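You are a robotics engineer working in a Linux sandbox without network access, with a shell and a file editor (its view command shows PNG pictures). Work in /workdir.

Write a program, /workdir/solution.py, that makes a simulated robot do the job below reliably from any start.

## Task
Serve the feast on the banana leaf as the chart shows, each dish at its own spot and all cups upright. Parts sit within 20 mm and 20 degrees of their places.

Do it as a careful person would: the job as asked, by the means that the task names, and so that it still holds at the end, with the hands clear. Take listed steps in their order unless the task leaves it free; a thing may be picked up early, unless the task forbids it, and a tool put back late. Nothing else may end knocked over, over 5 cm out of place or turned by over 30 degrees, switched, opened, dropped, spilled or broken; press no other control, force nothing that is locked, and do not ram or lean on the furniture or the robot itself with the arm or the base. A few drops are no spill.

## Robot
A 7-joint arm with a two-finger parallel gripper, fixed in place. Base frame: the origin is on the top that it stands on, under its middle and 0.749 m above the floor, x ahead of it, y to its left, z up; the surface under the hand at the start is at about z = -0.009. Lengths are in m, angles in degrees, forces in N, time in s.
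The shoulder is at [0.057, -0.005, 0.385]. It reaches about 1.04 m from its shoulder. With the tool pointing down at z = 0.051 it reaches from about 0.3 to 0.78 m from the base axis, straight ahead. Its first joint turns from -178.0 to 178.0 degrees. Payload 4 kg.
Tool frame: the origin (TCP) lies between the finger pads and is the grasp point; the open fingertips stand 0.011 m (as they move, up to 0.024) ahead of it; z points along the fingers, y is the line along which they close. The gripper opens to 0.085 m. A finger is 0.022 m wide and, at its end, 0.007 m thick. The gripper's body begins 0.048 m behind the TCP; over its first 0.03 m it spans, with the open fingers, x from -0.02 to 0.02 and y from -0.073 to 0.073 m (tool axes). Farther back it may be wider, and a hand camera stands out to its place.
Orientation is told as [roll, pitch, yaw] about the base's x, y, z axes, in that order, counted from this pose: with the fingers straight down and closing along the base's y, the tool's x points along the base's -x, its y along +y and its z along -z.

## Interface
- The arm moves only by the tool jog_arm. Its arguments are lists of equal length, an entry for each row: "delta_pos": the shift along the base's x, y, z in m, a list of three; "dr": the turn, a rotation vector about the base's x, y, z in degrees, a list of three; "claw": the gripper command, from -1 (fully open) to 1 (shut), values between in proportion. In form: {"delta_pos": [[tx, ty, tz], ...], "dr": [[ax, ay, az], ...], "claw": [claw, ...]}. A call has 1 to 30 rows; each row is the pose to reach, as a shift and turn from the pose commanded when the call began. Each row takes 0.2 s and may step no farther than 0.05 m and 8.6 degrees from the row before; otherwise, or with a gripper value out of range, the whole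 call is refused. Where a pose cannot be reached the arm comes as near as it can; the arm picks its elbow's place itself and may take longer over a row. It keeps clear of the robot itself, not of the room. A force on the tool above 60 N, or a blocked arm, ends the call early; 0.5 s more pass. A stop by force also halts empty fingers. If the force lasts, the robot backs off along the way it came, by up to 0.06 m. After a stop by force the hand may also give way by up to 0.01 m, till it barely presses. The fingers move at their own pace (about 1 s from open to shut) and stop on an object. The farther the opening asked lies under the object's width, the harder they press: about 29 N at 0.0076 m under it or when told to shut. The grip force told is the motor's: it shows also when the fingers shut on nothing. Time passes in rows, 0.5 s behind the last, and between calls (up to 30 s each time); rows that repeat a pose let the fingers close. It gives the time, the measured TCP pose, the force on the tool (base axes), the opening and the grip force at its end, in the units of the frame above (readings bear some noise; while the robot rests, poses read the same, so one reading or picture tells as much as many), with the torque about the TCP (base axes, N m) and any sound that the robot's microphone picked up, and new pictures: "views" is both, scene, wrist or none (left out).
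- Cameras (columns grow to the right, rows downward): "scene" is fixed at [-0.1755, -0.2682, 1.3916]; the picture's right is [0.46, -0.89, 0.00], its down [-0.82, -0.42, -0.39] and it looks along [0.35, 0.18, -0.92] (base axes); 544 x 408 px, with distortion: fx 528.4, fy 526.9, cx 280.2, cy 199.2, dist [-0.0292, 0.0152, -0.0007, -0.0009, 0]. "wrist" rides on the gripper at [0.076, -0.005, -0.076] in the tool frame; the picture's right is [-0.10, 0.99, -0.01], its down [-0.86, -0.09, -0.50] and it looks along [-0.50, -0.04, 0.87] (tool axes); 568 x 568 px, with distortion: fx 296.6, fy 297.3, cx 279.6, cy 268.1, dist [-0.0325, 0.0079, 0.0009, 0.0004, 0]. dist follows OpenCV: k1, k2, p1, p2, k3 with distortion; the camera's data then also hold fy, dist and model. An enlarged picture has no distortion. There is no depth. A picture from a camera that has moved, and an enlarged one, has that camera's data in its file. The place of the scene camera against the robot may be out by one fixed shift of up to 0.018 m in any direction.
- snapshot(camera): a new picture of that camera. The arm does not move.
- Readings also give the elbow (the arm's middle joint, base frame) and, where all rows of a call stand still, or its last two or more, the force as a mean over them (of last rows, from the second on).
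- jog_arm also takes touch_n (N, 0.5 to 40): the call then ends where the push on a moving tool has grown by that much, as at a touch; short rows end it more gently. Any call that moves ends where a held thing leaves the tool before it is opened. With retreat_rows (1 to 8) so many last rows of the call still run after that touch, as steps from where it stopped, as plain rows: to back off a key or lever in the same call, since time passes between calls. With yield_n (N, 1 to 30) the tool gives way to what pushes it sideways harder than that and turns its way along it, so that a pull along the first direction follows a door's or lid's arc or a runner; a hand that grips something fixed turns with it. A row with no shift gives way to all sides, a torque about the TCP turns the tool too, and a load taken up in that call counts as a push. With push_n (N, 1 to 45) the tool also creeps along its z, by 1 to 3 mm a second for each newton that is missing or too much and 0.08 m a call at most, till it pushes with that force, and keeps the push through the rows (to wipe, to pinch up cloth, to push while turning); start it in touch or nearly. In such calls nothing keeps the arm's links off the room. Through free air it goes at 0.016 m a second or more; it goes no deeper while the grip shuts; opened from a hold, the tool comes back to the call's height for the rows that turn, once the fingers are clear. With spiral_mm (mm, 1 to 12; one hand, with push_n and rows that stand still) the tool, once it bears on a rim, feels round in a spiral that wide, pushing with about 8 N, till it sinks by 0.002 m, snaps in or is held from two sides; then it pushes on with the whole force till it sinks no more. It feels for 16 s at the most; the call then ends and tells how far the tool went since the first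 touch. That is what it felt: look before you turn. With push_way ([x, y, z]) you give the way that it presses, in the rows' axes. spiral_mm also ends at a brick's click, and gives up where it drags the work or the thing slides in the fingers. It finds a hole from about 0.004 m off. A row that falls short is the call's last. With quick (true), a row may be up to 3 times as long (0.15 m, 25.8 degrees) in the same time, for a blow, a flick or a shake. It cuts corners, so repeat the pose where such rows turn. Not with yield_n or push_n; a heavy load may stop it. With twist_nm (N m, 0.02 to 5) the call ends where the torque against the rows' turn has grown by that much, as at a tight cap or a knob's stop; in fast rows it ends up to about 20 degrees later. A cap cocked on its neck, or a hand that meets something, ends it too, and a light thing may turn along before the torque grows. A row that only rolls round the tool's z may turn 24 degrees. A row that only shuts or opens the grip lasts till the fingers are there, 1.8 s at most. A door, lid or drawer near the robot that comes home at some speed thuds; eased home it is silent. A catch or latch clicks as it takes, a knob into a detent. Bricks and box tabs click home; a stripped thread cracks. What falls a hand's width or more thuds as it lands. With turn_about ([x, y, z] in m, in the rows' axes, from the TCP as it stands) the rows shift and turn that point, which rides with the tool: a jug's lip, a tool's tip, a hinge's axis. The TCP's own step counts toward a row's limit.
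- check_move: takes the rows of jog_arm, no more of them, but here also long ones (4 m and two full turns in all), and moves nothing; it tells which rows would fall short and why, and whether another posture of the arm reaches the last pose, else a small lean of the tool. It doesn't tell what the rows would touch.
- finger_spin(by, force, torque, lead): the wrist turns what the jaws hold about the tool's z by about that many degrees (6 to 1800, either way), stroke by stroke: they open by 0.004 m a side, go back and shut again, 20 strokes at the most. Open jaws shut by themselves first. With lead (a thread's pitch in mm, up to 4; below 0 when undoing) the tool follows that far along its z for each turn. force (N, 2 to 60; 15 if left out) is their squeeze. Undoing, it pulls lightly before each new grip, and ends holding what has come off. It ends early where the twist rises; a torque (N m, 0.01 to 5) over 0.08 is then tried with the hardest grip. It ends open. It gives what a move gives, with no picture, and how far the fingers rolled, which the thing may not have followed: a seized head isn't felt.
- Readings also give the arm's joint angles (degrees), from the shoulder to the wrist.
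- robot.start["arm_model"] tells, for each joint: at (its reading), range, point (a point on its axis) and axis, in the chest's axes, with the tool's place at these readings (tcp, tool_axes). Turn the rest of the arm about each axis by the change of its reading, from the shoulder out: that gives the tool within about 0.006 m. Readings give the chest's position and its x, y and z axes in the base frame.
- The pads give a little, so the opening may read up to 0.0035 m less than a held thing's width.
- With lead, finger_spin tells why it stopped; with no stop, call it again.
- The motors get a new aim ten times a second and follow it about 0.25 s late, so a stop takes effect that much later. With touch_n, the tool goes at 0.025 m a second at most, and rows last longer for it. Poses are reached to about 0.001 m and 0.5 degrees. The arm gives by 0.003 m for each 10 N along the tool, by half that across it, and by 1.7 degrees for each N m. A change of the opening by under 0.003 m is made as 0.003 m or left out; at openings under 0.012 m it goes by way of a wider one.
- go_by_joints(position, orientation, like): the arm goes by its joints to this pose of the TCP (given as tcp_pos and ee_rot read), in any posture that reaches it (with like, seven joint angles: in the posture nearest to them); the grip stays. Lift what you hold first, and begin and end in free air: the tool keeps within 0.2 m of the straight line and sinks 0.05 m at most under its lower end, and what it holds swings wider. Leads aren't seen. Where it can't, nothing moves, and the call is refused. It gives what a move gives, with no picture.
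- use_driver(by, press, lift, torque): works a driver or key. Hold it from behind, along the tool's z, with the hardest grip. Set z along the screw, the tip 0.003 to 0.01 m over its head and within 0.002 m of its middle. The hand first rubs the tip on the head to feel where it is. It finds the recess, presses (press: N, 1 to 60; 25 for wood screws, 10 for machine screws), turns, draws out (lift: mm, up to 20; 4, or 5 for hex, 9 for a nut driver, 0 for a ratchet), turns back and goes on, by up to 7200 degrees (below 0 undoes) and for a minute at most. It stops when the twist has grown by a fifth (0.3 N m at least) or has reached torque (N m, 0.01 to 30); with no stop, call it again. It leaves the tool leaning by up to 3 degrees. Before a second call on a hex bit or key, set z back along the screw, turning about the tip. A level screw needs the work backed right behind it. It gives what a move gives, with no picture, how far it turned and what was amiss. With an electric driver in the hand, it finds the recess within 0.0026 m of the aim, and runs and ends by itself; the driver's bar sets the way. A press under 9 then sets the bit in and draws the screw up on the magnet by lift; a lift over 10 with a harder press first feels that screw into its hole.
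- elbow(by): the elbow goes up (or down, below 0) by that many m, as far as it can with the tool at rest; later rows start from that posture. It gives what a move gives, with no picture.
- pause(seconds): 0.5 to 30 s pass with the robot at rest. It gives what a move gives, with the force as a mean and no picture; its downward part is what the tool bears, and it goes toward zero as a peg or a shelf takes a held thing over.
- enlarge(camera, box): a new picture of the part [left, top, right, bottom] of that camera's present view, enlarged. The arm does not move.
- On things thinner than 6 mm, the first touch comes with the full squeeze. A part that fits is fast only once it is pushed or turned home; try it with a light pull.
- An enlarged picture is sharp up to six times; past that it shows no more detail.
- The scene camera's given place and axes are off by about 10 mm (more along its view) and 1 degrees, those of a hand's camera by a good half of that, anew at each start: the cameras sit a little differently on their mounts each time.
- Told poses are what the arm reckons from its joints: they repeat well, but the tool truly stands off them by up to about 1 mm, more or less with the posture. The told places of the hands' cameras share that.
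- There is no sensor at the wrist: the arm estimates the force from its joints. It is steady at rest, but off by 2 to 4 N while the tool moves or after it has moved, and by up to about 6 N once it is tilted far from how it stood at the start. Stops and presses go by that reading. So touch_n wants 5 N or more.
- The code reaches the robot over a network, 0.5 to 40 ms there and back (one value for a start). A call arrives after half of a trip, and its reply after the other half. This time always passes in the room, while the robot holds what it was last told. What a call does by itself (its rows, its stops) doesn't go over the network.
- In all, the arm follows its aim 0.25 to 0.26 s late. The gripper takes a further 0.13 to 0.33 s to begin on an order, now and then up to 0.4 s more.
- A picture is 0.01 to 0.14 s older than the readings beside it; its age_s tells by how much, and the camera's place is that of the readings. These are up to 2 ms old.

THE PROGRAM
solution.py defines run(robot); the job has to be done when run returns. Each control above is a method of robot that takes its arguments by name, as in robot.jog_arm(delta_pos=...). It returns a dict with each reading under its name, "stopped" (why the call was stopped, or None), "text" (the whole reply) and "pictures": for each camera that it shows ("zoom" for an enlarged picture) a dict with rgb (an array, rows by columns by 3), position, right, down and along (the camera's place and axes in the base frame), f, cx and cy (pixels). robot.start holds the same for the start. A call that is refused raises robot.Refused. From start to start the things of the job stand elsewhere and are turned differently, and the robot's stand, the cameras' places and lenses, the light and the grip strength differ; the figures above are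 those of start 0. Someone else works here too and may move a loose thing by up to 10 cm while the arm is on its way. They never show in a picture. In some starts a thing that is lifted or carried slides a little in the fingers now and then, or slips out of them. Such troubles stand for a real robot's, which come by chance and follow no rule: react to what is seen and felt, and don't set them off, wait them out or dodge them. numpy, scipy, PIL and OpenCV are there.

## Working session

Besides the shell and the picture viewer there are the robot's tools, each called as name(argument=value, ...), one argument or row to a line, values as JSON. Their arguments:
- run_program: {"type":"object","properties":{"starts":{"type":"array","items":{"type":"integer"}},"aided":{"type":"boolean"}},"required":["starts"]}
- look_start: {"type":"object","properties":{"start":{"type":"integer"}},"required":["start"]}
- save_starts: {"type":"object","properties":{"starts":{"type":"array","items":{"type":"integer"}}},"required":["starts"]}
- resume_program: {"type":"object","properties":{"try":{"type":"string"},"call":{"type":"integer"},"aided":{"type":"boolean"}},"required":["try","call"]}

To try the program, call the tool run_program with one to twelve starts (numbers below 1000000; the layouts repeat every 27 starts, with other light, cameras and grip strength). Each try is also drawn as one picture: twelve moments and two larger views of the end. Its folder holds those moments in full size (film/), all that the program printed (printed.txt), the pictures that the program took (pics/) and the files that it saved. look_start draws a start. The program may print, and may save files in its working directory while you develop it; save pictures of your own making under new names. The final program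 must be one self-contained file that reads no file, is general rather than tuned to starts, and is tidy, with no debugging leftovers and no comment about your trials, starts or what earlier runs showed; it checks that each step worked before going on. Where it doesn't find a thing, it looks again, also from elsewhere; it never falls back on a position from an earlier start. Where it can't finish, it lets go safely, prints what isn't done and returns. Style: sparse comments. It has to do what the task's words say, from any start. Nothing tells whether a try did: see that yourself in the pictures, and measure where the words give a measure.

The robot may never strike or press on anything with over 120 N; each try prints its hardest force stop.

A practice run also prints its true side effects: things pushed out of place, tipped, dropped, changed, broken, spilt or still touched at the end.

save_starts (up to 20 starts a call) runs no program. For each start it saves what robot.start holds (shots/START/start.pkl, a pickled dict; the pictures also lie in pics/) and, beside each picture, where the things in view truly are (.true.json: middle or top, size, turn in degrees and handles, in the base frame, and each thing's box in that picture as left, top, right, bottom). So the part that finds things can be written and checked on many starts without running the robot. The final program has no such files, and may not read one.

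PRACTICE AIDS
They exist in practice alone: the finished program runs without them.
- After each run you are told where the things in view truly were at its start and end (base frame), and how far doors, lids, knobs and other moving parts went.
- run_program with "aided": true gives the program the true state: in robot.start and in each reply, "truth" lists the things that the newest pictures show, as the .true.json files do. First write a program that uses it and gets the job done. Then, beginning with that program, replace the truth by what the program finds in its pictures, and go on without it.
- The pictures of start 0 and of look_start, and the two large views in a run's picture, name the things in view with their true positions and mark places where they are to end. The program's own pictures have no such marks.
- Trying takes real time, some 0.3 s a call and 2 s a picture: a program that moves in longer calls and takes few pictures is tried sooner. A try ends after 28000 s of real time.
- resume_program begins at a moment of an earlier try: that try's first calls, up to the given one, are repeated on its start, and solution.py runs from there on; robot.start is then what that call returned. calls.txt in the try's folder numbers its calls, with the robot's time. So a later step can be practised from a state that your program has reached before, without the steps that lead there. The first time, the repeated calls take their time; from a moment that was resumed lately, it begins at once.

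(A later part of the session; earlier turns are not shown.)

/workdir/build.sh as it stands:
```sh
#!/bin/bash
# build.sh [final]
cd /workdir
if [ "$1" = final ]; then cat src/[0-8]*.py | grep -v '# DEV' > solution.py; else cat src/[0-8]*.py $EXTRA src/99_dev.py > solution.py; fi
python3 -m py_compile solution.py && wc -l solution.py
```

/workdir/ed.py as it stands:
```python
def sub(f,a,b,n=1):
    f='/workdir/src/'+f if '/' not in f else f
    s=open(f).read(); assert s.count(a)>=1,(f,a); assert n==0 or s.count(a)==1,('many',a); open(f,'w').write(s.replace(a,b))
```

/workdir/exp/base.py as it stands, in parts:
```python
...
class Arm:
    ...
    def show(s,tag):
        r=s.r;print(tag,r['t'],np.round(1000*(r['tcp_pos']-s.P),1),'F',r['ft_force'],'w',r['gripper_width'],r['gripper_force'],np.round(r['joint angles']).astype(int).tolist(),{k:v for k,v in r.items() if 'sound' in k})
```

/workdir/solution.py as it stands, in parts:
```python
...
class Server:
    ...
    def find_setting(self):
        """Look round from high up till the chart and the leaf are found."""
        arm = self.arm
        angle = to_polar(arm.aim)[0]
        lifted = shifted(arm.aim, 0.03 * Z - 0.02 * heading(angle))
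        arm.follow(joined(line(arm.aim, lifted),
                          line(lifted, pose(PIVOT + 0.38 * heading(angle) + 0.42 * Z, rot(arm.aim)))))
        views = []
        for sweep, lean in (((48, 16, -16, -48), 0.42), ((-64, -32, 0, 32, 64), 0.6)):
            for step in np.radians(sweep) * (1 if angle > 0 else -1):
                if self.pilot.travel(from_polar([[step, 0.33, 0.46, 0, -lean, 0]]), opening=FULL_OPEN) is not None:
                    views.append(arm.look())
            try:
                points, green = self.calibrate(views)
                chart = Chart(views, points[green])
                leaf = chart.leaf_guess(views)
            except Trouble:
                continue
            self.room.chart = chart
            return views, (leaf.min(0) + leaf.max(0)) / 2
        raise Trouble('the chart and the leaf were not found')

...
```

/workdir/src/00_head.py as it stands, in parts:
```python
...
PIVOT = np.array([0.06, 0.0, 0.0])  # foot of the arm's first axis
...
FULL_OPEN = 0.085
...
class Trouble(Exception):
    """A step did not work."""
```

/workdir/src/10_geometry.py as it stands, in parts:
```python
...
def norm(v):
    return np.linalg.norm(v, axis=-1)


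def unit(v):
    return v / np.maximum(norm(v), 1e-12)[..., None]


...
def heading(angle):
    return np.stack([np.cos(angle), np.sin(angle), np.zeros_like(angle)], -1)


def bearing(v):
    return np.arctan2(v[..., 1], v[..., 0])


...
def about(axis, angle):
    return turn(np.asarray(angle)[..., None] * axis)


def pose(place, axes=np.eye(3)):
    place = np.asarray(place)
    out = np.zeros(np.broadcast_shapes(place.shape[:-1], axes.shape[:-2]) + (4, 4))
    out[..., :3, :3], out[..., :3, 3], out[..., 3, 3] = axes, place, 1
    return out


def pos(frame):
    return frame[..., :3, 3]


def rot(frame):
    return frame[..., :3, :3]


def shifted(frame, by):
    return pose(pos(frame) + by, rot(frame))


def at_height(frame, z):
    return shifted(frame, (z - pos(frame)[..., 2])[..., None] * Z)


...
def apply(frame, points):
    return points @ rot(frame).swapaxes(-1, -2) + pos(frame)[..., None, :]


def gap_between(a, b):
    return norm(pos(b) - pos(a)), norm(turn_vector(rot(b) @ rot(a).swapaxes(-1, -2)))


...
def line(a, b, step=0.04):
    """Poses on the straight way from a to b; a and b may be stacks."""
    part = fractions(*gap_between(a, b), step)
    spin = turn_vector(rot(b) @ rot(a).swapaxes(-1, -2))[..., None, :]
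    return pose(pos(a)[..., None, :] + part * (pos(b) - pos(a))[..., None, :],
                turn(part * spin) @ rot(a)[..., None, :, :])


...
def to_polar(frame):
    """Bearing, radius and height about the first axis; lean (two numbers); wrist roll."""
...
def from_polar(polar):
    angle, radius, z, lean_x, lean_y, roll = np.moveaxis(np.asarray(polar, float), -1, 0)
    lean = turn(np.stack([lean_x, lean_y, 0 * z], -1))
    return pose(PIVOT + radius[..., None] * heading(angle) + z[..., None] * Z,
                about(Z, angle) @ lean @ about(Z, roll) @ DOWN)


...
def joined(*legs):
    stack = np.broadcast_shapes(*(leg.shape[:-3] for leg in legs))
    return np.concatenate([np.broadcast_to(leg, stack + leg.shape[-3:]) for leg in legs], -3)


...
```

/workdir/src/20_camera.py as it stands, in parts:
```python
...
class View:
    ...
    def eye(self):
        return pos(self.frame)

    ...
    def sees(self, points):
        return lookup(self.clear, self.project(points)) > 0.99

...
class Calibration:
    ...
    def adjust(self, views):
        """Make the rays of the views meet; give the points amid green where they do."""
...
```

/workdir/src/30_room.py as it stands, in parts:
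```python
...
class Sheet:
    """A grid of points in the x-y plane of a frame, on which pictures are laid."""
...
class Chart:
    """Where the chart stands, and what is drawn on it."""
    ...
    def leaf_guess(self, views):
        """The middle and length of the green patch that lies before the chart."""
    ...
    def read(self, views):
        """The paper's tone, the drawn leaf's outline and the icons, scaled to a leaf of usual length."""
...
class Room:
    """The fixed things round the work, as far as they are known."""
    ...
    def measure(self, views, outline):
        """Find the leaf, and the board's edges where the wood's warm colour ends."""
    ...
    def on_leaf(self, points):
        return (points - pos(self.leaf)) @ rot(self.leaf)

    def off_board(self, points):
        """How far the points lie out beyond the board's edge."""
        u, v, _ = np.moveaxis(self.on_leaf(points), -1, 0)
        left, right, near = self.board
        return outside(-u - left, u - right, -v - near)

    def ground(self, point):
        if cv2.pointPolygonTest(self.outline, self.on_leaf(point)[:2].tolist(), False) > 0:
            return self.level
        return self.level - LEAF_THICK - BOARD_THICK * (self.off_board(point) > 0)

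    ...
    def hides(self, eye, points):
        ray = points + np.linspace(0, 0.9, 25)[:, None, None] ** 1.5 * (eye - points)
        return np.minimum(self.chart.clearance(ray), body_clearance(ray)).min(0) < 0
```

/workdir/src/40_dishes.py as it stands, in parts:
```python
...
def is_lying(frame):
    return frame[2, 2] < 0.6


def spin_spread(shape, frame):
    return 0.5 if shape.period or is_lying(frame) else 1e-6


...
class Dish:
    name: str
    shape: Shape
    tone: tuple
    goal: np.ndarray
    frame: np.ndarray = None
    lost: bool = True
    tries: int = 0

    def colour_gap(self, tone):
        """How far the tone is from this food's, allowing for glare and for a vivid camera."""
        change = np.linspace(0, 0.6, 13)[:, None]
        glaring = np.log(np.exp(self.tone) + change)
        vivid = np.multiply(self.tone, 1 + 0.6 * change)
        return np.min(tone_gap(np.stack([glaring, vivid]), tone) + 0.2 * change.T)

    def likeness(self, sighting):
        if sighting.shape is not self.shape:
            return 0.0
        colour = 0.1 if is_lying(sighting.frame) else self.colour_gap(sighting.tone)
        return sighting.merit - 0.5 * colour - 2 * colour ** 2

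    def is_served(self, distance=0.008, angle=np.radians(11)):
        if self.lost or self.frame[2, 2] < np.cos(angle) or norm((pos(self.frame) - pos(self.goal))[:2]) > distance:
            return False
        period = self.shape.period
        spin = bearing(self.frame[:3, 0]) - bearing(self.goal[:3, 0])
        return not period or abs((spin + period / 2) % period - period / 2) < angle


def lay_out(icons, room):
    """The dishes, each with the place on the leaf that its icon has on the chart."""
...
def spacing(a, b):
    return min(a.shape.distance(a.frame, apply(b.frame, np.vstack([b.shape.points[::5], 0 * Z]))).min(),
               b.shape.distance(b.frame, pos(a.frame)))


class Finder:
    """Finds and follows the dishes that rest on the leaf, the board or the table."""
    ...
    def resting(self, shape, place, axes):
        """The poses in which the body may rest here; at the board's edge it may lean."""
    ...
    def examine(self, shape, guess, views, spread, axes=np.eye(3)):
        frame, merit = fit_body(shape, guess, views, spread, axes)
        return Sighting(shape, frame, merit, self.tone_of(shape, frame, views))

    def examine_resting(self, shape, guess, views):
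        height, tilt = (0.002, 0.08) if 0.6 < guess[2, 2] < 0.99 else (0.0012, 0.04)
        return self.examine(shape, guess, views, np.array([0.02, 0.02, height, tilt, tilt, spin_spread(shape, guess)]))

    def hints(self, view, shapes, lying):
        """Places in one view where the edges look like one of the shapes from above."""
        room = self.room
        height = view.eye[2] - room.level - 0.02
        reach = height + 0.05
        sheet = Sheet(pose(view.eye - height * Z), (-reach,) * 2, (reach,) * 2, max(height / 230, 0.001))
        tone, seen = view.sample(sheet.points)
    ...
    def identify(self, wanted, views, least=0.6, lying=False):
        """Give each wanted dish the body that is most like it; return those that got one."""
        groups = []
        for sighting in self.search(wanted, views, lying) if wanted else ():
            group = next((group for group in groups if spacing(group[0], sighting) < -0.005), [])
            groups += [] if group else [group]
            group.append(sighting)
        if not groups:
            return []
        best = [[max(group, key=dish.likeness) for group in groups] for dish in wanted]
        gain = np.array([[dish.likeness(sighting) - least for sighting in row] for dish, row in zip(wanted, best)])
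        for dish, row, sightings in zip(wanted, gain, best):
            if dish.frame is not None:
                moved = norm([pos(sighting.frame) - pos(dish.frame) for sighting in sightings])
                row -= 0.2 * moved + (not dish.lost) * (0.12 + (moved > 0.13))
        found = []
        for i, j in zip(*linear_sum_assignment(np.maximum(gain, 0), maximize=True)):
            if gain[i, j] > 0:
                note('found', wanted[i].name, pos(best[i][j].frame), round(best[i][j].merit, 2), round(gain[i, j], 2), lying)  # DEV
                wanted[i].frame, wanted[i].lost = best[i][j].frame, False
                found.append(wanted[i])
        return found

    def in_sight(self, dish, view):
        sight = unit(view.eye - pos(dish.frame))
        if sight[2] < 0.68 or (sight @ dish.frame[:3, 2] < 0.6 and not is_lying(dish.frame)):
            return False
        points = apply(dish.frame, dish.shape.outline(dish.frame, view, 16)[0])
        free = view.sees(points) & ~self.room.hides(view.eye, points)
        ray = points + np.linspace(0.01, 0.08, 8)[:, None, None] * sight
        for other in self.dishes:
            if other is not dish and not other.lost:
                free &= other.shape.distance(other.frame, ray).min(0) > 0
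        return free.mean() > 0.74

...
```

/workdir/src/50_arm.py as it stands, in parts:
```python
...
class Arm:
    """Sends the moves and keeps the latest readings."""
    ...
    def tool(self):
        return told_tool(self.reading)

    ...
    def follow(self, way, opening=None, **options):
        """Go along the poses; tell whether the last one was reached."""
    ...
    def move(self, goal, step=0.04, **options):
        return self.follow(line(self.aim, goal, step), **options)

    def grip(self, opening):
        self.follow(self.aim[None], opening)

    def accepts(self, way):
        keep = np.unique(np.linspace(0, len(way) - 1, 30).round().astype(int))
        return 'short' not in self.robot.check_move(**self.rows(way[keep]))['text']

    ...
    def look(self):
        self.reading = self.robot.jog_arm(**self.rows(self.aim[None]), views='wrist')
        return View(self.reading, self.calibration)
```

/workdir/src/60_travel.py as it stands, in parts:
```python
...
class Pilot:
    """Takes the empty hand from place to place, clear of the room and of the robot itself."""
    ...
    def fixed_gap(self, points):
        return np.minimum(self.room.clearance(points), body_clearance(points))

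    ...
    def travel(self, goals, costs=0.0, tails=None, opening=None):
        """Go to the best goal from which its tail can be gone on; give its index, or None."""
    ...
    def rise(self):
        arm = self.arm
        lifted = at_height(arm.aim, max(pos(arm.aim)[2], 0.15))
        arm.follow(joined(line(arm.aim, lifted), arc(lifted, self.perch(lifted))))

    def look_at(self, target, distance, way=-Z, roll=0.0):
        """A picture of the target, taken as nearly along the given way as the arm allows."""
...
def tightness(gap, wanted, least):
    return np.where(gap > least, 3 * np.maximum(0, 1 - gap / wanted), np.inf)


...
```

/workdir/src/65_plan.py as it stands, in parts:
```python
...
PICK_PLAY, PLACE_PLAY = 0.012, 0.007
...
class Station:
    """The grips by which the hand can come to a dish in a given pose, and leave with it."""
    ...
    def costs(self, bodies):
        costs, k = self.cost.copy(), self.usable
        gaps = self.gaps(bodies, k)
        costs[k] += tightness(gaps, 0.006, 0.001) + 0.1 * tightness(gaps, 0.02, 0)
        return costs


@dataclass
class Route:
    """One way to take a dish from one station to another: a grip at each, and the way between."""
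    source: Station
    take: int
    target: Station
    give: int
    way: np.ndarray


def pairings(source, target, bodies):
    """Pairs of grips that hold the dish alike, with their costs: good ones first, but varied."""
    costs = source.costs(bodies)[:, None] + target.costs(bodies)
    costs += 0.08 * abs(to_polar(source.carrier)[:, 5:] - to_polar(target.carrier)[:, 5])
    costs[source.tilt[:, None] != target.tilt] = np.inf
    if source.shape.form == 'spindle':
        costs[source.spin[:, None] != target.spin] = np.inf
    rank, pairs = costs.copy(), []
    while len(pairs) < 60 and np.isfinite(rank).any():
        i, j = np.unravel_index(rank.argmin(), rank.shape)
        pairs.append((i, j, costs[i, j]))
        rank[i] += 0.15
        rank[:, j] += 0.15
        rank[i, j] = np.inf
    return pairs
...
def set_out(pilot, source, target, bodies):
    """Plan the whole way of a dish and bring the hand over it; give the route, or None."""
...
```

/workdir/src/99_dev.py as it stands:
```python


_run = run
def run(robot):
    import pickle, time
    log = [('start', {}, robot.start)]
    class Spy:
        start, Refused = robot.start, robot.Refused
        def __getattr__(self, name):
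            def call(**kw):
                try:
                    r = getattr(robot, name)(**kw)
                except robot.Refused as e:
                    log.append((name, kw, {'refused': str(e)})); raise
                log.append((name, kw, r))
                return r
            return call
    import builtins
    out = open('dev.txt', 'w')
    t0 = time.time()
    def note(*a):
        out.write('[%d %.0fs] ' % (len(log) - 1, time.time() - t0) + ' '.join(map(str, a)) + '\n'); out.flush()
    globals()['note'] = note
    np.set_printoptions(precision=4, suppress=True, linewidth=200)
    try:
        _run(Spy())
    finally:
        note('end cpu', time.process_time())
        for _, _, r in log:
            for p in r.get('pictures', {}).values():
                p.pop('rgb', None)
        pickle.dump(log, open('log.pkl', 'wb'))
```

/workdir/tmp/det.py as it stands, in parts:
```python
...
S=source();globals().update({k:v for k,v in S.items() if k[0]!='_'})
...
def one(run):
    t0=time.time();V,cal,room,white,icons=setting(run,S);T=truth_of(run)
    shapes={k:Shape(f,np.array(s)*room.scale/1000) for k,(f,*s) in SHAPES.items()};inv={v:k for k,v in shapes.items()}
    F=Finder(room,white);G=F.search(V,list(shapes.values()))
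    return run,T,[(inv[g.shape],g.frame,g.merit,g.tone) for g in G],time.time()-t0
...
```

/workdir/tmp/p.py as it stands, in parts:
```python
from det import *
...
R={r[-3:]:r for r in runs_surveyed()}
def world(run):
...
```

```bash
cd /workdir && python3 - <<'E'
from ed import sub
sub('65_plan.py','''        costs, k = self.cost.copy(), self.usable
        gaps = self.gaps(bodies, k)
        costs[k] += tightness(gaps, 0.006, 0.001) + 0.1 * tightness(gaps, 0.02, 0)
        return costs
''','''        costs, k = self.cost.copy(), self.usable
        costs[k] += narrowness(self.gaps(bodies, k))
        return costs


def narrowness(gaps):
    return tightness(gaps, 0.006, 0.001) + 0.1 * tightness(gaps, 0.02, 0)


class Spots:
    """The stations at the dishes' places on the leaf, and how served dishes hinder them."""

    def __init__(self, pilot, dishes):
        self.dishes = dishes
        self.stations = {dish: Station(pilot, dish.shape, dish.goal, PLACE_PLAY) for dish in dishes}
        self.costs = [np.array([station.costs([(other.shape, other.goal)] * (other is not dish)) for other in dishes])
                      for dish, station in self.stations.items()]

    def hardship(self, served):
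        """The cost of the hardest spot, if the dishes other than these follow in the best order."""
        present = np.ones(len(self.dishes), bool)
        left = {k for k, dish in enumerate(self.dishes) if dish not in served}
        worst = 0.0
        while left:
            cost, last = min((self.costs[k][present].max(0).min(), k) for k in left)
            worst = max(worst, cost)
            left.remove(last)
            present[last] = False
        return worst
''')
sub('40_dishes.py','''    tries: int = 0
''','''    parked: bool = False
    tries: int = 0
''')
sub('40_dishes.py','''        return self.examine(shape, guess, views, np.array([0.02, 0.02, height, tilt, tilt, spin_spread(shape, guess)]))
''','''        return self.examine(shape, guess, views, np.array([0.02, 0.02, height, tilt, tilt, spin_spread(shape, guess)]))

    def settled(self, shape, frame):
        """The pose set square on the ground, if it is nearly so."""
        flat = at_height(pose(pos(frame), about(Z, bearing(frame[:3, 0]))), self.room.ground(pos(frame)) + shape.half[2])
        distance, angle = gap_between(frame, flat)
        return flat if distance < 0.003 and angle < 0.1 else frame
''')
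sub('40_dishes.py','wanted[i].frame, wanted[i].lost = best[i][j].frame, False','wanted[i].frame, wanted[i].lost = self.settled(wanted[i].shape, best[i][j].frame), False')
s=open('src/40_dishes.py').read()
s=s[:s.index('    def in_sight(')]+'''    def in_sight(self, dish, view, steep):
        sight = unit(view.eye - pos(dish.frame))
        if sight[2] < steep or (sight @ dish.frame[:3, 2] < steep - 0.08 and not is_lying(dish.frame)):
            return False
        points = apply(dish.frame, dish.shape.outline(dish.frame, view, 16)[0])
        free = view.sees(points) & ~self.room.hides(view.eye, points)
        ray = points + np.linspace(0.01, 0.08, 8)[:, None, None] * sight
        for other in self.dishes:
            if other is not dish and not other.lost:
                free &= other.shape.distance(other.frame, ray).min(0) > 0
        return free.mean() > 0.74

    def confirm(self, dish, view):
        """Tell whether the dish still stands where it stood, and mend its place a little."""
        spread = np.array([0.01, 0.01, 1e-6, 1e-6, 1e-6, spin_spread(dish.shape, dish.frame)])
        sighting = self.examine(dish.shape, dish.frame, [view], spread)
        moved = norm(pos(sighting.frame) - pos(dish.frame))
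        if dish.likeness(sighting) < 0.5 or moved > 0.004: note('check', dish.name, round(sighting.merit, 2), round(dish.likeness(sighting), 2), round(moved, 4), (view.eye - pos(dish.frame)).round(2))  # DEV
        if moved > 0.007 or dish.likeness(sighting) < (0.25 if is_lying(dish.frame) else 0.4):
            return False
        sight = view.eye - pos(dish.frame)
        if sighting.merit > 0.7 and unit(sight)[2] > 0.8 and norm(sight) < 0.33:
            dish.frame = sighting.frame
        return True

    def update(self, view, focus=None):
        """Check the dishes against a new view: those that have moved count as lost."""
        shown = [dish for dish in self.dishes
                 if not dish.lost and self.in_sight(dish, view, 0.5 if dish is focus else 0.72)]
        for dish in shown:
            dish.lost = not self.confirm(dish, view)
        near = [dish for dish in self.dishes if (dish.lost or dish not in shown) and dish is not focus
                and dish.frame is not None and norm((pos(dish.frame) - view.eye)[:2]) < view.eye[2] + 0.1]
        for dish in self.identify(near, [view]):
            dish.lost = True


'''
open('src/40_dishes.py','w').write(s)
sub('50_arm.py','''    def grip(self, opening):
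        self.follow(self.aim[None], opening)
''','''    def grip(self, opening):
        """Set the opening; a step that is too small for the gripper goes by way of a wider one."""
        if 0 < self.asked - opening < 0.003:
            self.follow(self.aim[None], self.asked + 0.0032)
        self.follow(self.aim[None], opening)
''')
E
cat > src/70_task.py <<'E'
# ---------------------------------------------------------------- looking about

class Scout:
    """Takes the pictures from which the setting and the dishes are known."""

    def __init__(self, pilot):
        self.pilot, self.arm, self.room = pilot, pilot.arm, pilot.room
        views, middle = self.find_setting()
        views += self.survey(middle, with_chart=True)
        self.room.chart = Chart(views, self.arm.calibration.adjust(views))
        white, outline, icons = self.room.chart.read(views)
        self.room.measure(views, outline)
        self.dishes = lay_out(icons, self.room)
        self.finder = Finder(self.room, white, self.dishes)
        self.find_in(views)
        keep(self)  # DEV

    @property
    def lost(self):
        return [dish for dish in self.dishes if dish.lost]

    def find_setting(self):
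        """Look round from high up till the chart and the leaf are found."""
        arm = self.arm
        angle = to_polar(arm.aim)[0]
        lifted = shifted(arm.aim, 0.03 * Z - 0.02 * heading(angle))
        arm.follow([lifted, pose(PIVOT + 0.38 * heading(angle) + 0.42 * Z, rot(arm.aim))])
        views = []
        for sweep, lean in (((50, 30, 10, -10, -30, -50), 0.42), ((-60, -40, -20, 0, 20, 40, 60), 0.6)):
            for step in np.radians(sweep) * (1 if angle > 0 else -1):
                if self.pilot.travel(from_polar([[step, 0.33, 0.46, 0, -lean, 0]]), opening=FULL_OPEN) is not None:
                    views.append(arm.look())
            try:
                chart = Chart(views, arm.calibration.adjust(views))
                middle = chart.leaf_guess(views)[0]
            except Trouble:
                continue
            self.room.chart = chart
            return views, middle
        raise Trouble('the chart and the leaf were not found')

    def survey(self, middle, with_chart=False):
        """Pictures of the leaf and of all that stands round it."""
        chart = self.room.chart
        side = np.sign((pos(self.arm.aim) - middle) @ chart.right) * chart.right
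        distance = 0.0013 * self.pilot.focal
        stops = [(middle + u * side + v * chart.back, distance)
                 for u, v in ((0.4, 0.13), (0.42, -0.13), (0.21, -0.16), (0.2, 0.05), (0, -0.08),
                              (-0.2, 0.05), (-0.21, -0.16), (-0.42, -0.13), (-0.4, 0.13))]
        if with_chart:
            stops[4:4] = [(chart.middle, 1.15 * distance, unit(chart.back - 1.2 * Z - k * side))
                          for k in (0.55, 0, -0.55)]
        return [view for stop in stops if (view := self.pilot.look_at(*stop))]

    def look_round(self, place, distance, count):
        """Pictures of a place from so many sides."""
        sides = heading(bearing(place - PIVOT) + np.pi / 2 + np.arange(count) * 2 * np.pi / count)
        return [view for side in sides if (view := self.pilot.look_at(place, distance, unit(0.25 * side - Z)))]

    def find_in(self, views):
        self.finder.identify(self.lost, views)
        self.finder.identify([dish for dish in self.lost if dish.shape.is_cup], views, 0.35, lying=True)

    def glance(self, focus=None):
        self.finder.update(self.arm.look(), focus)

    def recover(self):
        """Look for the lost dishes: where they were, round about there, and then everywhere."""
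        for dish in self.dishes:
            views = []
            for distance, count in ((0.27, 2), (0.4, 3)):
                if dish.lost and dish.frame is not None:
                    note('recover', dish.name, distance)  # DEV
                    views += self.look_round(pos(dish.frame), distance, count)
                    self.finder.identify(self.lost, views)
            if dish.lost and views:
                self.find_in(views)
        if self.lost:
            note('resurvey', [dish.name for dish in self.lost])  # DEV
            self.find_in(self.survey(pos(self.room.leaf) - 0.04 * self.room.chart.back))

    def inspect(self):
        """Find all the dishes anew in pictures of the leaf."""
        places = apply(self.room.leaf, np.array([(0.12, 0.04, 0), (0.1, -0.07, 0), (0, 0, 0),
                                                 (-0.1, -0.07, 0), (-0.12, 0.04, 0)]))
        views = [view for place in places if (view := self.pilot.look_at(place, 0.3))]
        for dish in self.dishes:
            dish.lost = True
        self.finder.identify(self.dishes, views, 0.5)


# ---------------------------------------------------------------- handling a dish

class Waiter:
    """Takes one dish from where it stands to another place."""

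    def __init__(self, scout):
        self.scout, self.pilot, self.arm, self.room = scout, scout.pilot, scout.arm, scout.room

    def bodies(self, but):
        return [(dish.shape, dish.frame) for dish in self.scout.dishes if dish is not but and dish.frame is not None]

    def bring(self, dish, target):
        """Try to take the dish to the target; tell whether there was a way to try."""
        source = Station(self.pilot, dish.shape, dish.frame, PICK_PLAY)
        route = set_out(self.pilot, source, target, self.bodies(dish))
        if route is None:
            note('no route', dish.name)  # DEV
            return False
        missing = len(self.scout.lost)
        self.scout.glance(dish)
        dish.tries += dish.lost
        if len(self.scout.lost) == missing:
            dish.tries += 1
            self.transfer(dish, route)
        return True

    def transfer(self, dish, route):
        arm, source, target = self.arm, route.source, route.target
        mend = dish.frame @ np.linalg.inv(source.frame)
        start, hover = mend @ source.tool[route.take], mend @ source.hover(route.take)
        if not (arm.move(hover) and arm.move(start, 0.005, touch_n=8) and self.clasp(dish.shape)):
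            note('pick failed', dish.name, arm.reading['stopped'], arm.opening, arm.squeeze, gap_between(arm.tool, start))  # DEV
            arm.grip(source.opening)
            arm.move(hover)
            dish.lost = True
            return
        note('held', dish.name, round(dish.shape.width, 4), round(arm.asked, 4), arm.opening, arm.squeeze)  # DEV
        way = joined(line(start, route.way[0], 0.012), route.way[1:])
        if arm.follow(way) and self.holds(dish.shape) and self.set_down(dish.shape, target.tool[route.give]):
            dish.frame, hover = target.frame, target.hover(route.give)
        elif self.holds(dish.shape):
            note('back', dish.name, arm.reading['stopped'], gap_between(arm.tool, target.tool[route.give]))  # DEV
            arm.follow(way[norm(pos(way) - pos(arm.aim)).argmin()::-1])
            self.set_down(dish.shape, start)
        else:
            note('slipped', dish.name, arm.reading['text'])  # DEV
            dish.frame, dish.lost = at_height(pose(pos(arm.tool)), self.room.level + dish.shape.half[2]), True
            hover = at_height(arm.aim, max(pos(hover)[2], pos(arm.aim)[2]))
        arm.grip(target.opening)
        arm.move(hover, 0.015)
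        self.scout.glance(dish)

    def holds(self, shape):
        return self.arm.squeeze > 1 and abs(self.arm.opening - shape.width) < 0.008

    def clasp(self, shape):
        """Close the fingers on a dish; on food only till they just hold it."""
        arm = self.arm
        arm.grip(shape.width - 0.004 * shape.is_cup)
        while arm.squeeze < 2.6 and arm.asked > shape.width - 0.01:
            arm.grip(arm.asked - 0.0013)
        return self.holds(shape)

    def set_down(self, shape, tool):
        """Lower the held dish till it stands; tell whether that was at the expected height."""
        arm = self.arm
        up = unit(pos(arm.aim) - pos(tool))
        way = joined(line(arm.aim, shifted(tool, 0.01 * up), 0.005),
                     line(shifted(tool, 0.01 * up), shifted(tool, -0.0005 * shape.is_cup * Z), 0.0015))
        arm.follow(way, touch_n=6)
        note('down', arm.reading['stopped'] is not None, (pos(arm.tool) - pos(tool)).round(4), arm.reading['ft_force'], arm.squeeze)  # DEV
        return norm(pos(arm.tool) - pos(tool)) < 0.012 and self.holds(shape)


# ---------------------------------------------------------------- the job

class Feast:
    """Decides which dish is moved next, and where to."""

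    def __init__(self, scout):
        self.scout, self.room, self.dishes = scout, scout.room, scout.dishes
        self.waiter = Waiter(scout)
        self.spots = Spots(scout.pilot, self.dishes)

    def match_twins(self):
        """Give dishes that are alike the spots that are nearer to them."""
        for a, b in combinations(self.dishes, 2):
            if a.name == b.name and not (a.lost or b.lost):
                gaps = np.sqrt(norm(pos(np.array([[a.frame], [b.frame]])) - pos(np.array([a.goal, b.goal]))))
                if gaps.trace() > gaps[::-1].trace() + 0.02:
                    a.frame, b.frame, a.parked, b.parked = b.frame, a.frame, b.parked, a.parked

    def is_free(self, dish):
        there = replace(dish, frame=dish.goal)
        return all(spacing(other, there) > 0.003 for other in self.dishes if other is not dish and not other.lost)

    def parking(self, dish):
        """Stations on the bare board that have room round them and are easy to reach."""
        room = self.room
        places = Sheet(room.leaf, (-0.6, -0.3), (0.6, 0.15), 0.015).points.reshape(-1, 3)
        bodies = self.waiter.bodies(dish) + [(other.shape, other.goal) for other in self.dishes]
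        gaps = np.min([shape.distance(frame, places) for shape, frame in bodies]
                      + [self.scout.pilot.fixed_gap(places + 0.08 * Z) - 0.06, 0.03 - room.off_board(places)], 0)
        worth = (np.minimum(gaps, 0.1) - 0.05 * norm(places - pos(dish.frame))
                 - 0.5 * np.maximum(0, abs(norm(places - PIVOT) - 0.43) - 0.1))
        worth[(gaps < dish.shape.radius + 0.02) | (room.off_board(places) > -0.045)] = -np.inf
        for _ in range(3):
            if np.isfinite(worth).any():
                place = places[worth.argmax()]
                worth[norm(places - place) < 0.12] = -np.inf
                frame = self.scout.finder.resting(dish.shape, place, rot(dish.goal))[0]
                yield Station(self.scout.pilot, dish.shape, frame, PICK_PLAY)

    def step(self):
        """Serve a dish, or else set one aside; tell whether there was anything to try."""
        self.match_twins()
        served = [dish for dish in self.dishes if dish.is_served()]
        waiting = [dish for dish in self.dishes if dish not in served and not dish.lost and dish.tries < 8]
        waiting.sort(key=lambda dish: (dish.tries // 3, self.room.ground(pos(dish.frame)) < self.room.level,
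                                       -self.room.on_leaf(pos(dish.goal))[1]))
        bearable = max(self.spots.hardship(served) + 0.2, 1.0)
        for dish in waiting:
            if self.is_free(dish) and self.spots.hardship(served + [dish]) <= bearable:
                note('--- serve', dish.name, dish.tries, pos(dish.frame))  # DEV
                if self.waiter.bring(dish, self.spots.stations[dish]):
                    return True
        for dish in waiting:
            for station in () if dish.parked else self.parking(dish):
                note('--- park', dish.name, pos(station.frame))  # DEV
                if self.waiter.bring(dish, station):
                    dish.parked = norm(pos(dish.frame) - pos(station.frame)) < 0.02
                    return True
        return False

    def serve(self):
        checked = False
        for _ in range(120):
            self.scout.recover()
            if self.step():
                checked = False
            elif checked:
                return
            else:
                self.scout.inspect()
                checked = True


def run(robot):
    scout = Scout(Pilot(Arm(robot), Room()))
    Feast(scout).serve()
    left = [dish.name for dish in scout.dishes if not dish.is_served(0.015, np.radians(17))]
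    keep(scout, 'end')  # DEV
    print('Not served: ' + ', '.join(left) if left else 'The feast is served.')
E
python3 - <<'E'
from ed import sub
sub('99_dev.py',"    globals()['note'] = note\n","""    globals()['note'] = note
    def keep(scout, name='first'):
        room = scout.room
        pickle.dump(dict(call=len(log) - 1, cal=scout.arm.calibration.values, white=scout.finder.white, chart=vars(room.chart),
                         room={k: v for k, v in vars(room).items() if k != 'chart'},
                         dishes=[(d.name, d.goal, d.frame, d.lost) for d in scout.dishes]), open(name + '.pkl', 'wb'))
    globals()['keep'] = keep
""")
E
cat > tmp/q.py <<'E'
from p import *
class F2(Fake):
    def jog_arm(s,delta_pos,dr,claw,**k):
        s.w=(1-claw[-1])/2*0.085;r=super().jog_arm(delta_pos,dr,claw,**k);r['gripper_force']=3;r['ft_force']=0;return r
def go(key):
    N=[];S['note']=lambda *a:N.append(' '.join(map(str,a)))
    fk,arm,pilot,room,D,white=world(R[key]);fk.__class__=F2
    sc=Scout.__new__(Scout);sc.pilot,sc.arm,sc.room,sc.dishes=pilot,arm,room,D;sc.finder=Finder(room,white,D)
    for d in D:
        if is_lying(d.frame) and d.frame[:3,2]@(pos(d.frame)-pos(room.leaf))<0: d.frame=d.frame@pose(0*Z,about(X,np.pi))
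    sc.glance=sc.inspect=sc.recover=sc.peek=lambda *a:True
    pilot.rise();t0=time.time()
    try: Feast(sc).serve()
    except Trouble as e: N.append('TROUBLE %s'%e)
    open(f'q{key}.txt','w').write('\n'.join(N))
    rc=[float(n.split()[1]) for n in N if n.startswith('route')]
    return f"{key} cpu {time.time()-t0:.0f} sim {fk.t:.0f} joints {fk.joints} left {[d.name for d in D if not d.is_served()]} moves {len(rc)} worst {sorted(rc)[-3:]} {[n[:24] for n in N if n.startswith(('--- park','no route','TROUBLE','back','pick f','slip'))][:12]}"
if __name__=='__main__':
    from multiprocessing import Pool
    cv2.setNumThreads(0)
    for l in Pool(2).imap(go,sys.argv[1:] or list(R)): print(l,flush=True)
E
cd tmp && OMP_NUM_THREADS=1 python3 q.py
```

```text
217 cpu 21 sim 389 joints 0 left ['milk payasam', 'chunk'] moves 16 worst [1.24, 1.33, 2.98] ['no route chunk', 'no route chunk', 'no route chunk', 'no route chunk', 'no route chunk', 'no route milk payasam', '--- park chunk [ 0.2515 ', 'no route chunk', '--- park chunk [ 0.3714 ', 'no route chunk', '--- park chunk [ 0.4922 ', 'no route chunk']
229 cpu 19 sim 442 joints 3 left [] moves 18 worst [2.05, 2.63, 3.18] []
230 cpu 22 sim 465 joints 4 left [] moves 18 worst [1.56, 1.92, 2.73] []
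236 cpu 22 sim 442 joints 2 left [] moves 18 worst [1.35, 1.45, 1.86] []
222 cpu 23 sim 418 joints 1 left [] moves 18 worst [1.12, 1.42, 1.46] []
223 cpu 24 sim 428 joints 2 left [] moves 18 worst [1.72, 1.89, 2.01] []
225 cpu 26 sim 414 joints 0 left ['milk payasam'] moves 17 worst [1.67, 1.81, 2.24] ['no route milk payasam', '--- park milk payasam [ ', 'no route milk payasam', '--- park milk payasam [ ', 'no route milk payasam', '--- park milk payasam [0', 'no route milk payasam', 'no route milk payasam', '--- park milk payasam [ ', 'no route milk payasam', '--- park milk payasam [ ', 'no route milk payasam']
227 cpu 22 sim 422 joints 0 left [] moves 18 worst [1.92, 2.08, 2.64] []
231 cpu 24 sim 404 joints 1 left [] moves 18 worst [1.2, 1.25, 3.69] []
233 cpu 22 sim 413 joints 0 left [] moves 18 worst [1.18, 1.37, 1.8] []
239 cpu 21 sim 418 joints 0 left [] moves 18 worst [1.84, 1.92, 2.16] []
240 cpu 23 sim 455 joints 3 left [] moves 18 worst [1.12, 1.7, 3.44] []
241 cpu 23 sim 433 joints 0 left [] moves 18 worst [0.83, 1.24, 4.11] []
242 cpu 21 sim 448 joints 0 left [] moves 18 worst [1.86, 2.04, 2.26] []
```

```bash
cd /workdir && ./build.sh
```

```text
1742 solution.py
```

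run_program(
  starts=[216,218,219,220],
  aided=true,
)

```text
start 216: the program crashed; ended at 1128 s after 380 calls; force stops 0; side effects: sadya banana broken; picture: runs/013_start216/film.png
truly, at the start (base frame, m): thoran cup middle [0.362, -0.402, 0.018], turned -25.0 degrees; curd relish cup middle [0.334, 0.279, 0.018], turned 165.0 degrees; beetroot relish cup middle [0.418, 0.195, 0.018], turned 64.0 degrees; avial cup middle [0.307, 0.215, 0.018], turned 159.0 degrees; fried bean cup middle [0.262, -0.225, 0.02], turned 45.0 degrees; pumpkin curry cup middle [0.561, -0.325, 0.018], turned 74.0 degrees; ginger pickle cup middle [0.446, -0.408, 0.015], turned 33.0 degrees; mango pickle cup middle [0.335, -0.301, 0.015], turned -33.0 degrees; lime pickle cup middle [0.194, 0.327, 0.015], turned 23.0 degrees; jaggery payasam tumbler middle [0.482, 0.395, 0.031], turned -11.0 degrees; milk payasam tumbler middle [0.473, -0.502, 0.031], turned -56.0 degrees; red rice mound middle [0.359, 0.076, 0.023], turned 17.0 degrees; red rice mound middle [0.459, 0.268, 0.021], turned 72.0 degrees; small pappadam middle [0.237, -0.491, 0.012], turned 124.0 degrees; rice fritter middle [0.455, 0.081, 0.019], turned 75.0 degrees; jaggery banana chunk middle [0.357, 0.137, 0.014], turned -22.0 degrees
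truly, at the end (base frame, m): thoran cup middle [0.362, -0.402, 0.018], turned -25.0 degrees; curd relish cup middle [0.334, 0.279, 0.018], turned 165.0 degrees; beetroot relish cup middle [0.418, 0.195, 0.018], turned 64.0 degrees; avial cup middle [0.307, 0.215, 0.018], turned 159.0 degrees; fried bean cup middle [0.39, -0.167, 0.02], turned 64.0 degrees; pumpkin curry cup middle [0.561, -0.325, 0.018], turned 74.0 degrees; ginger pickle cup middle [0.446, -0.408, 0.015], turned 33.0 degrees; mango pickle cup middle [0.335, -0.301, 0.015], turned -33.0 degrees; lime pickle cup middle [0.194, 0.327, 0.015], turned 23.0 degrees; jaggery payasam tumbler middle [0.482, 0.395, 0.031], turned -11.0 degrees; milk payasam tumbler middle [0.473, -0.502, 0.031], turned -56.0 degrees; red rice mound middle [0.301, -0.024, 0.023], turned -11.0 degrees; red rice mound middle [0.459, 0.268, 0.021], turned 72.0 degrees; small pappadam middle [0.237, -0.491, 0.012], turned 124.0 degrees; rice fritter middle [0.381, -0.067, 0.019], turned 47.0 degrees; jaggery banana chunk middle [0.383, 0.125, 0.014], turned 3.0 degrees
Traceback (most recent call last):
  File "solution.py", line 1736, in run
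    _run(Spy())
    ~~~~^^^^^^^
  File "solution.py", line 1701, in run
    Feast(scout).serve()
    ~~~~~~~~~~~~~~~~~~^^
  File "solution.py", line 1689, in serve
    self.scout.recover()
    ~~~~~~~~~~~~~~~~~~^^
  File "solution.py", line 1540, in recover
    self.find_in(self.survey(pos(self.room.leaf) - 0.04 * self.room.chart.back))
                 ~~~~~~~~~~~^^^^^^^^^^^^^^^^^^^^^^^^^^^^^^^^^^^^^^^^^^^^^^^^^^^
  File "solution.py", line 1513, in survey
    return [view for stop in stops if (view := self.pilot.look_at(*stop))]
                                               ~~~~~~~~~~~~~~~~~~^^^^^^^
  File "solution.py", line 1239, in look_at
    if not len(keep) or self.travel(goals[keep], costs[keep], opening=FULL_OPEN) is None:
                        ~~~~~~~~~~~^^^^^^^^^^^^^^^^^^^^^^^^^^^^^^^^^^^^^^^^^^^^^
  File "solution.py", line 1218, in travel
    raise Trouble('the arm stopped on its way')
<run_path>.Trouble: the arm stopped on its way

start 218: the program ran to its end; ended at 3381 s after 995 calls; force stops 0; side effects: none; picture: runs/013_start218/film.png
truly, at the start (base frame, m): thoran cup middle [0.521, -0.171, 0.017], turned 115.0 degrees; curd relish cup middle [0.303, 0.339, 0.019], turned -13.0 degrees; beetroot relish cup middle [0.522, 0.1, 0.019], turned -87.0 degrees; avial cup middle [0.054, 0.313, 0.017], turned -25.0 degrees; pumpkin curry cup middle [0.7, 0.038, 0.017], turned 59.0 degrees; ginger pickle cup middle [-0.056, 0.324, 0.015], turned 18.0 degrees; mango pickle cup middle [0.585, -0.072, 0.015], turned 110.0 degrees; lime pickle cup middle [-0.005, 0.36, 0.015], turned 61.0 degrees; jaggery payasam tumbler middle [0.182, 0.406, 0.03], turned 5.0 degrees; milk payasam tumbler middle [0.423, 0.065, 0.031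], turned 156.0 degrees; red rice mound middle [0.169, 0.472, 0.021], turned 43.0 degrees; red rice mound middle [0.326, 0.209, 0.023], turned -132.0 degrees; small pappadam middle [0.141, 0.343, 0.012], turned -18.0 degrees; rice fritter middle [0.433, -0.033, 0.017], turned -165.0 degrees; jaggery banana chunk middle [0.112, 0.429, 0.012], turned -171.0 degrees; small banana middle [0.536, 0.001, 0.016], turned -142.0 degrees
truly, at the end (base frame, m): thoran cup middle [0.521, -0.171, 0.017], turned 115.0 degrees; curd relish cup middle [0.303, 0.339, 0.019], turned -13.0 degrees; beetroot relish cup middle [0.522, 0.1, 0.019], turned -87.0 degrees; avial cup middle [0.054, 0.313, 0.017], turned -25.0 degrees; pumpkin curry cup middle [0.7, 0.038, 0.017], turned 59.0 degrees; ginger pickle cup middle [-0.056, 0.324, 0.015], turned 18.0 degrees; mango pickle cup middle [0.585, -0.072, 0.015], turned 110.0 degrees; lime pickle cup middle [-0.005, 0.36, 0.015], turned 61.0 degrees; jaggery payasam tumbler middle [0.182, 0.406, 0.03], turned 5.0 degrees; milk payasam tumbler middle [0.423, 0.065, 0.031], turned 156.0 degrees; red rice mound middle [0.169, 0.472, 0.021], turned 43.0 degrees; red rice mound middle [0.326, 0.209, 0.023], turned -132.0 degrees; small pappadam middle [0.141, 0.343, 0.012], turned -18.0 degrees; rice fritter middle [0.433, -0.033, 0.017], turned -165.0 degrees; jaggery banana chunk middle [0.112, 0.429, 0.012], turned -171.0 degrees; small banana middle [0.536, 0.001, 0.016], turned -142.0 degrees
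Not served: thoran, curd, beet, avial, beans, pumpkin, ginger, mango, lime, jaggery payasam, milk payasam, rice, rice, pappadam, fritter, chunk, chunk, banana

start 219: the program ran to its end; ended at 3207 s after 991 calls; force stops 0; side effects: none; picture: runs/013_start219/film.png
truly, at the start (base frame, m): thoran cup middle [0.306, 0.252, 0.023], turned 100.0 degrees; curd relish cup middle [0.182, -0.232, 0.023], turned 128.0 degrees; beetroot relish cup middle [0.385, 0.182, 0.023], turned -103.0 degrees; avial cup middle [0.456, -0.488, 0.023], turned 154.0 degrees; fried bean cup middle [0.542, -0.312, 0.023], turned 17.0 degrees; pumpkin curry cup middle [0.384, 0.259, 0.023], turned 102.0 degrees; ginger pickle cup middle [0.202, 0.234, 0.02], turned -171.0 degrees; mango pickle cup middle [0.33, -0.246, 0.022], turned 52.0 degrees; lime pickle cup middle [0.29, 0.343, 0.02], turned 85.0 degrees; jaggery payasam tumbler middle [0.438, 0.046, 0.038], turned -137.0 degrees; milk payasam tumbler middle [0.332, -0.502, 0.036], turned -153.0 degrees; red rice mound middle [0.446, 0.331, 0.027], turned -47.0 degrees; red rice mound middle [0.3, 0.183, 0.027], turned -173.0 degrees; small pappadam middle [0.315, -0.4, 0.017], turned 35.0 degrees; rice fritter middle [0.418, -0.389, 0.022], turned 123.0 degrees; jaggery banana chunk middle [0.443, 0.244, 0.017], turned -153.0 degrees
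truly, at the end (base frame, m): thoran cup middle [0.306, 0.252, 0.023], turned 100.0 degrees; curd relish cup middle [0.182, -0.232, 0.023], turned 128.0 degrees; beetroot relish cup middle [0.385, 0.182, 0.023], turned -103.0 degrees; fried bean cup middle [0.542, -0.312, 0.023], turned 17.0 degrees; pumpkin curry cup middle [0.384, 0.259, 0.023], turned 102.0 degrees; ginger pickle cup middle [0.202, 0.234, 0.02], turned -171.0 degrees; mango pickle cup middle [0.33, -0.246, 0.022], turned 52.0 degrees; lime pickle cup middle [0.29, 0.343, 0.02], turned 85.0 degrees; jaggery payasam tumbler middle [0.275, -0.26, 0.038], turned 170.0 degrees; milk payasam tumbler middle [0.332, -0.502, 0.036], turned -153.0 degrees; red rice mound middle [0.446, 0.331, 0.027], turned -47.0 degrees; red rice mound middle [0.3, 0.183, 0.027], turned -173.0 degrees; small pappadam middle [0.315, -0.4, 0.017], turned 35.0 degrees; rice fritter middle [0.418, -0.389, 0.022], turned 123.0 degrees; jaggery banana chunk middle [0.443, 0.244, 0.017], turned -153.0 degrees; jaggery banana chunk middle [0.476, -0.39, 0.017], turned 125.0 degrees
Not served: thoran, curd, beet, avial, beans, pumpkin, ginger, mango, lime, milk payasam, rice, rice, pappadam, fritter, chunk, chunk

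start 220: the program crashed; ended at 2794 s after 891 calls; force stops 0; side effects: none; picture: runs/013_start220/film.png
truly, at the start (base frame, m): thoran cup middle [0.189, 0.482, 0.022], turned 174.0 degrees; curd relish cup middle [0.357, -0.064, 0.022], turned -45.0 degrees; beetroot relish cup middle [0.048, 0.484, 0.022], turned 137.0 degrees; avial cup middle [0.28, -0.017, 0.022], turned -164.0 degrees; fried bean cup middle [0.517, -0.081, 0.022], turned -20.0 degrees; pumpkin curry cup middle [0.103, 0.406, 0.022], turned -171.0 degrees; ginger pickle cup middle [0.46, -0.007, 0.02], turned -162.0 degrees; mango pickle cup middle [0.593, 0.021, 0.02], turned -123.0 degrees; lime pickle cup middle [0.031, 0.389, 0.02], turned -23.0 degrees; jaggery payasam tumbler middle [0.14, 0.299, 0.036], turned -146.0 degrees; milk payasam tumbler middle [0.513, -0.214, 0.035], turned 57.0 degrees; red rice mound middle [0.241, 0.149, 0.028], turned 141.0 degrees; red rice mound middle [0.057, 0.326, 0.026], turned -143.0 degrees; small pappadam middle [0.618, 0.145, 0.017], turned -114.0 degrees; rice fritter middle [-0.054, 0.336, 0.021], turned 55.0 degrees; jaggery banana chunk middle [0.194, 0.328, 0.019], turned -144.0 degrees
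truly, at the end (base frame, m): thoran cup middle [0.189, 0.482, 0.022], turned 174.0 degrees; curd relish cup middle [0.357, -0.064, 0.022], turned -45.0 degrees; beetroot relish cup middle [0.373, 0.232, 0.024], turned 79.0 degrees; avial cup middle [0.28, -0.017, 0.022], turned -164.0 degrees; fried bean cup middle [0.517, -0.081, 0.022], turned -20.0 degrees; pumpkin curry cup middle [0.103, 0.406, 0.022], turned -171.0 degrees; ginger pickle cup middle [0.46, -0.007, 0.02], turned -162.0 degrees; mango pickle cup middle [0.593, 0.021, 0.02], turned -123.0 degrees; lime pickle cup middle [0.031, 0.389, 0.02], turned -23.0 degrees; jaggery payasam tumbler middle [0.369, 0.024, 0.036], turned 142.0 degrees; milk payasam tumbler middle [0.513, -0.214, 0.035], turned 57.0 degrees; red rice mound middle [0.28, 0.124, 0.028], turned 131.0 degrees; red rice mound middle [0.418, 0.196, 0.028], turned 95.0 degrees; small pappadam middle [0.618, 0.145, 0.017], turned -114.0 degrees; rice fritter middle [-0.054, 0.336, 0.021], turned 55.0 degrees; jaggery banana chunk middle [0.173, 0.314, 0.019], turned -128.0 degrees
Traceback (most recent call last):
  File "solution.py", line 1736, in run
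    _run(Spy())
    ~~~~^^^^^^^
  File "solution.py", line 1701, in run
    Feast(scout).serve()
    ~~~~~~~~~~~~~~~~~~^^
  File "solution.py", line 1689, in serve
    self.scout.recover()
    ~~~~~~~~~~~~~~~~~~^^
  File "solution.py", line 1534, in recover
    views += self.look_round(pos(dish.frame), distance, count)
             ~~~~~~~~~~~~~~~^^^^^^^^^^^^^^^^^^^^^^^^^^^^^^^^^^
  File "solution.py", line 1518, in look_round
    return [view for side in sides if (view := self.pilot.look_at(place, distance, unit(0.25 * side - Z)))]
                                               ~~~~~~~~~~~~~~~~~~^^^^^^^^^^^^^^^^^^^^^^^^^^^^^^^^^^^^^^^^
  File "solution.py", line 1239, in look_at
    if not len(keep) or self.travel(goals[keep], costs[keep], opening=FULL_OPEN) is None:
                        ~~~~~~~~~~~^^^^^^^^^^^^^^^^^^^^^^^^^^^^^^^^^^^^^^^^^^^^^
  File "solution.py", line 1218, in travel
    raise Trouble('the arm stopped on its way')
<run_path>.Trouble: the arm stopped on its way
```

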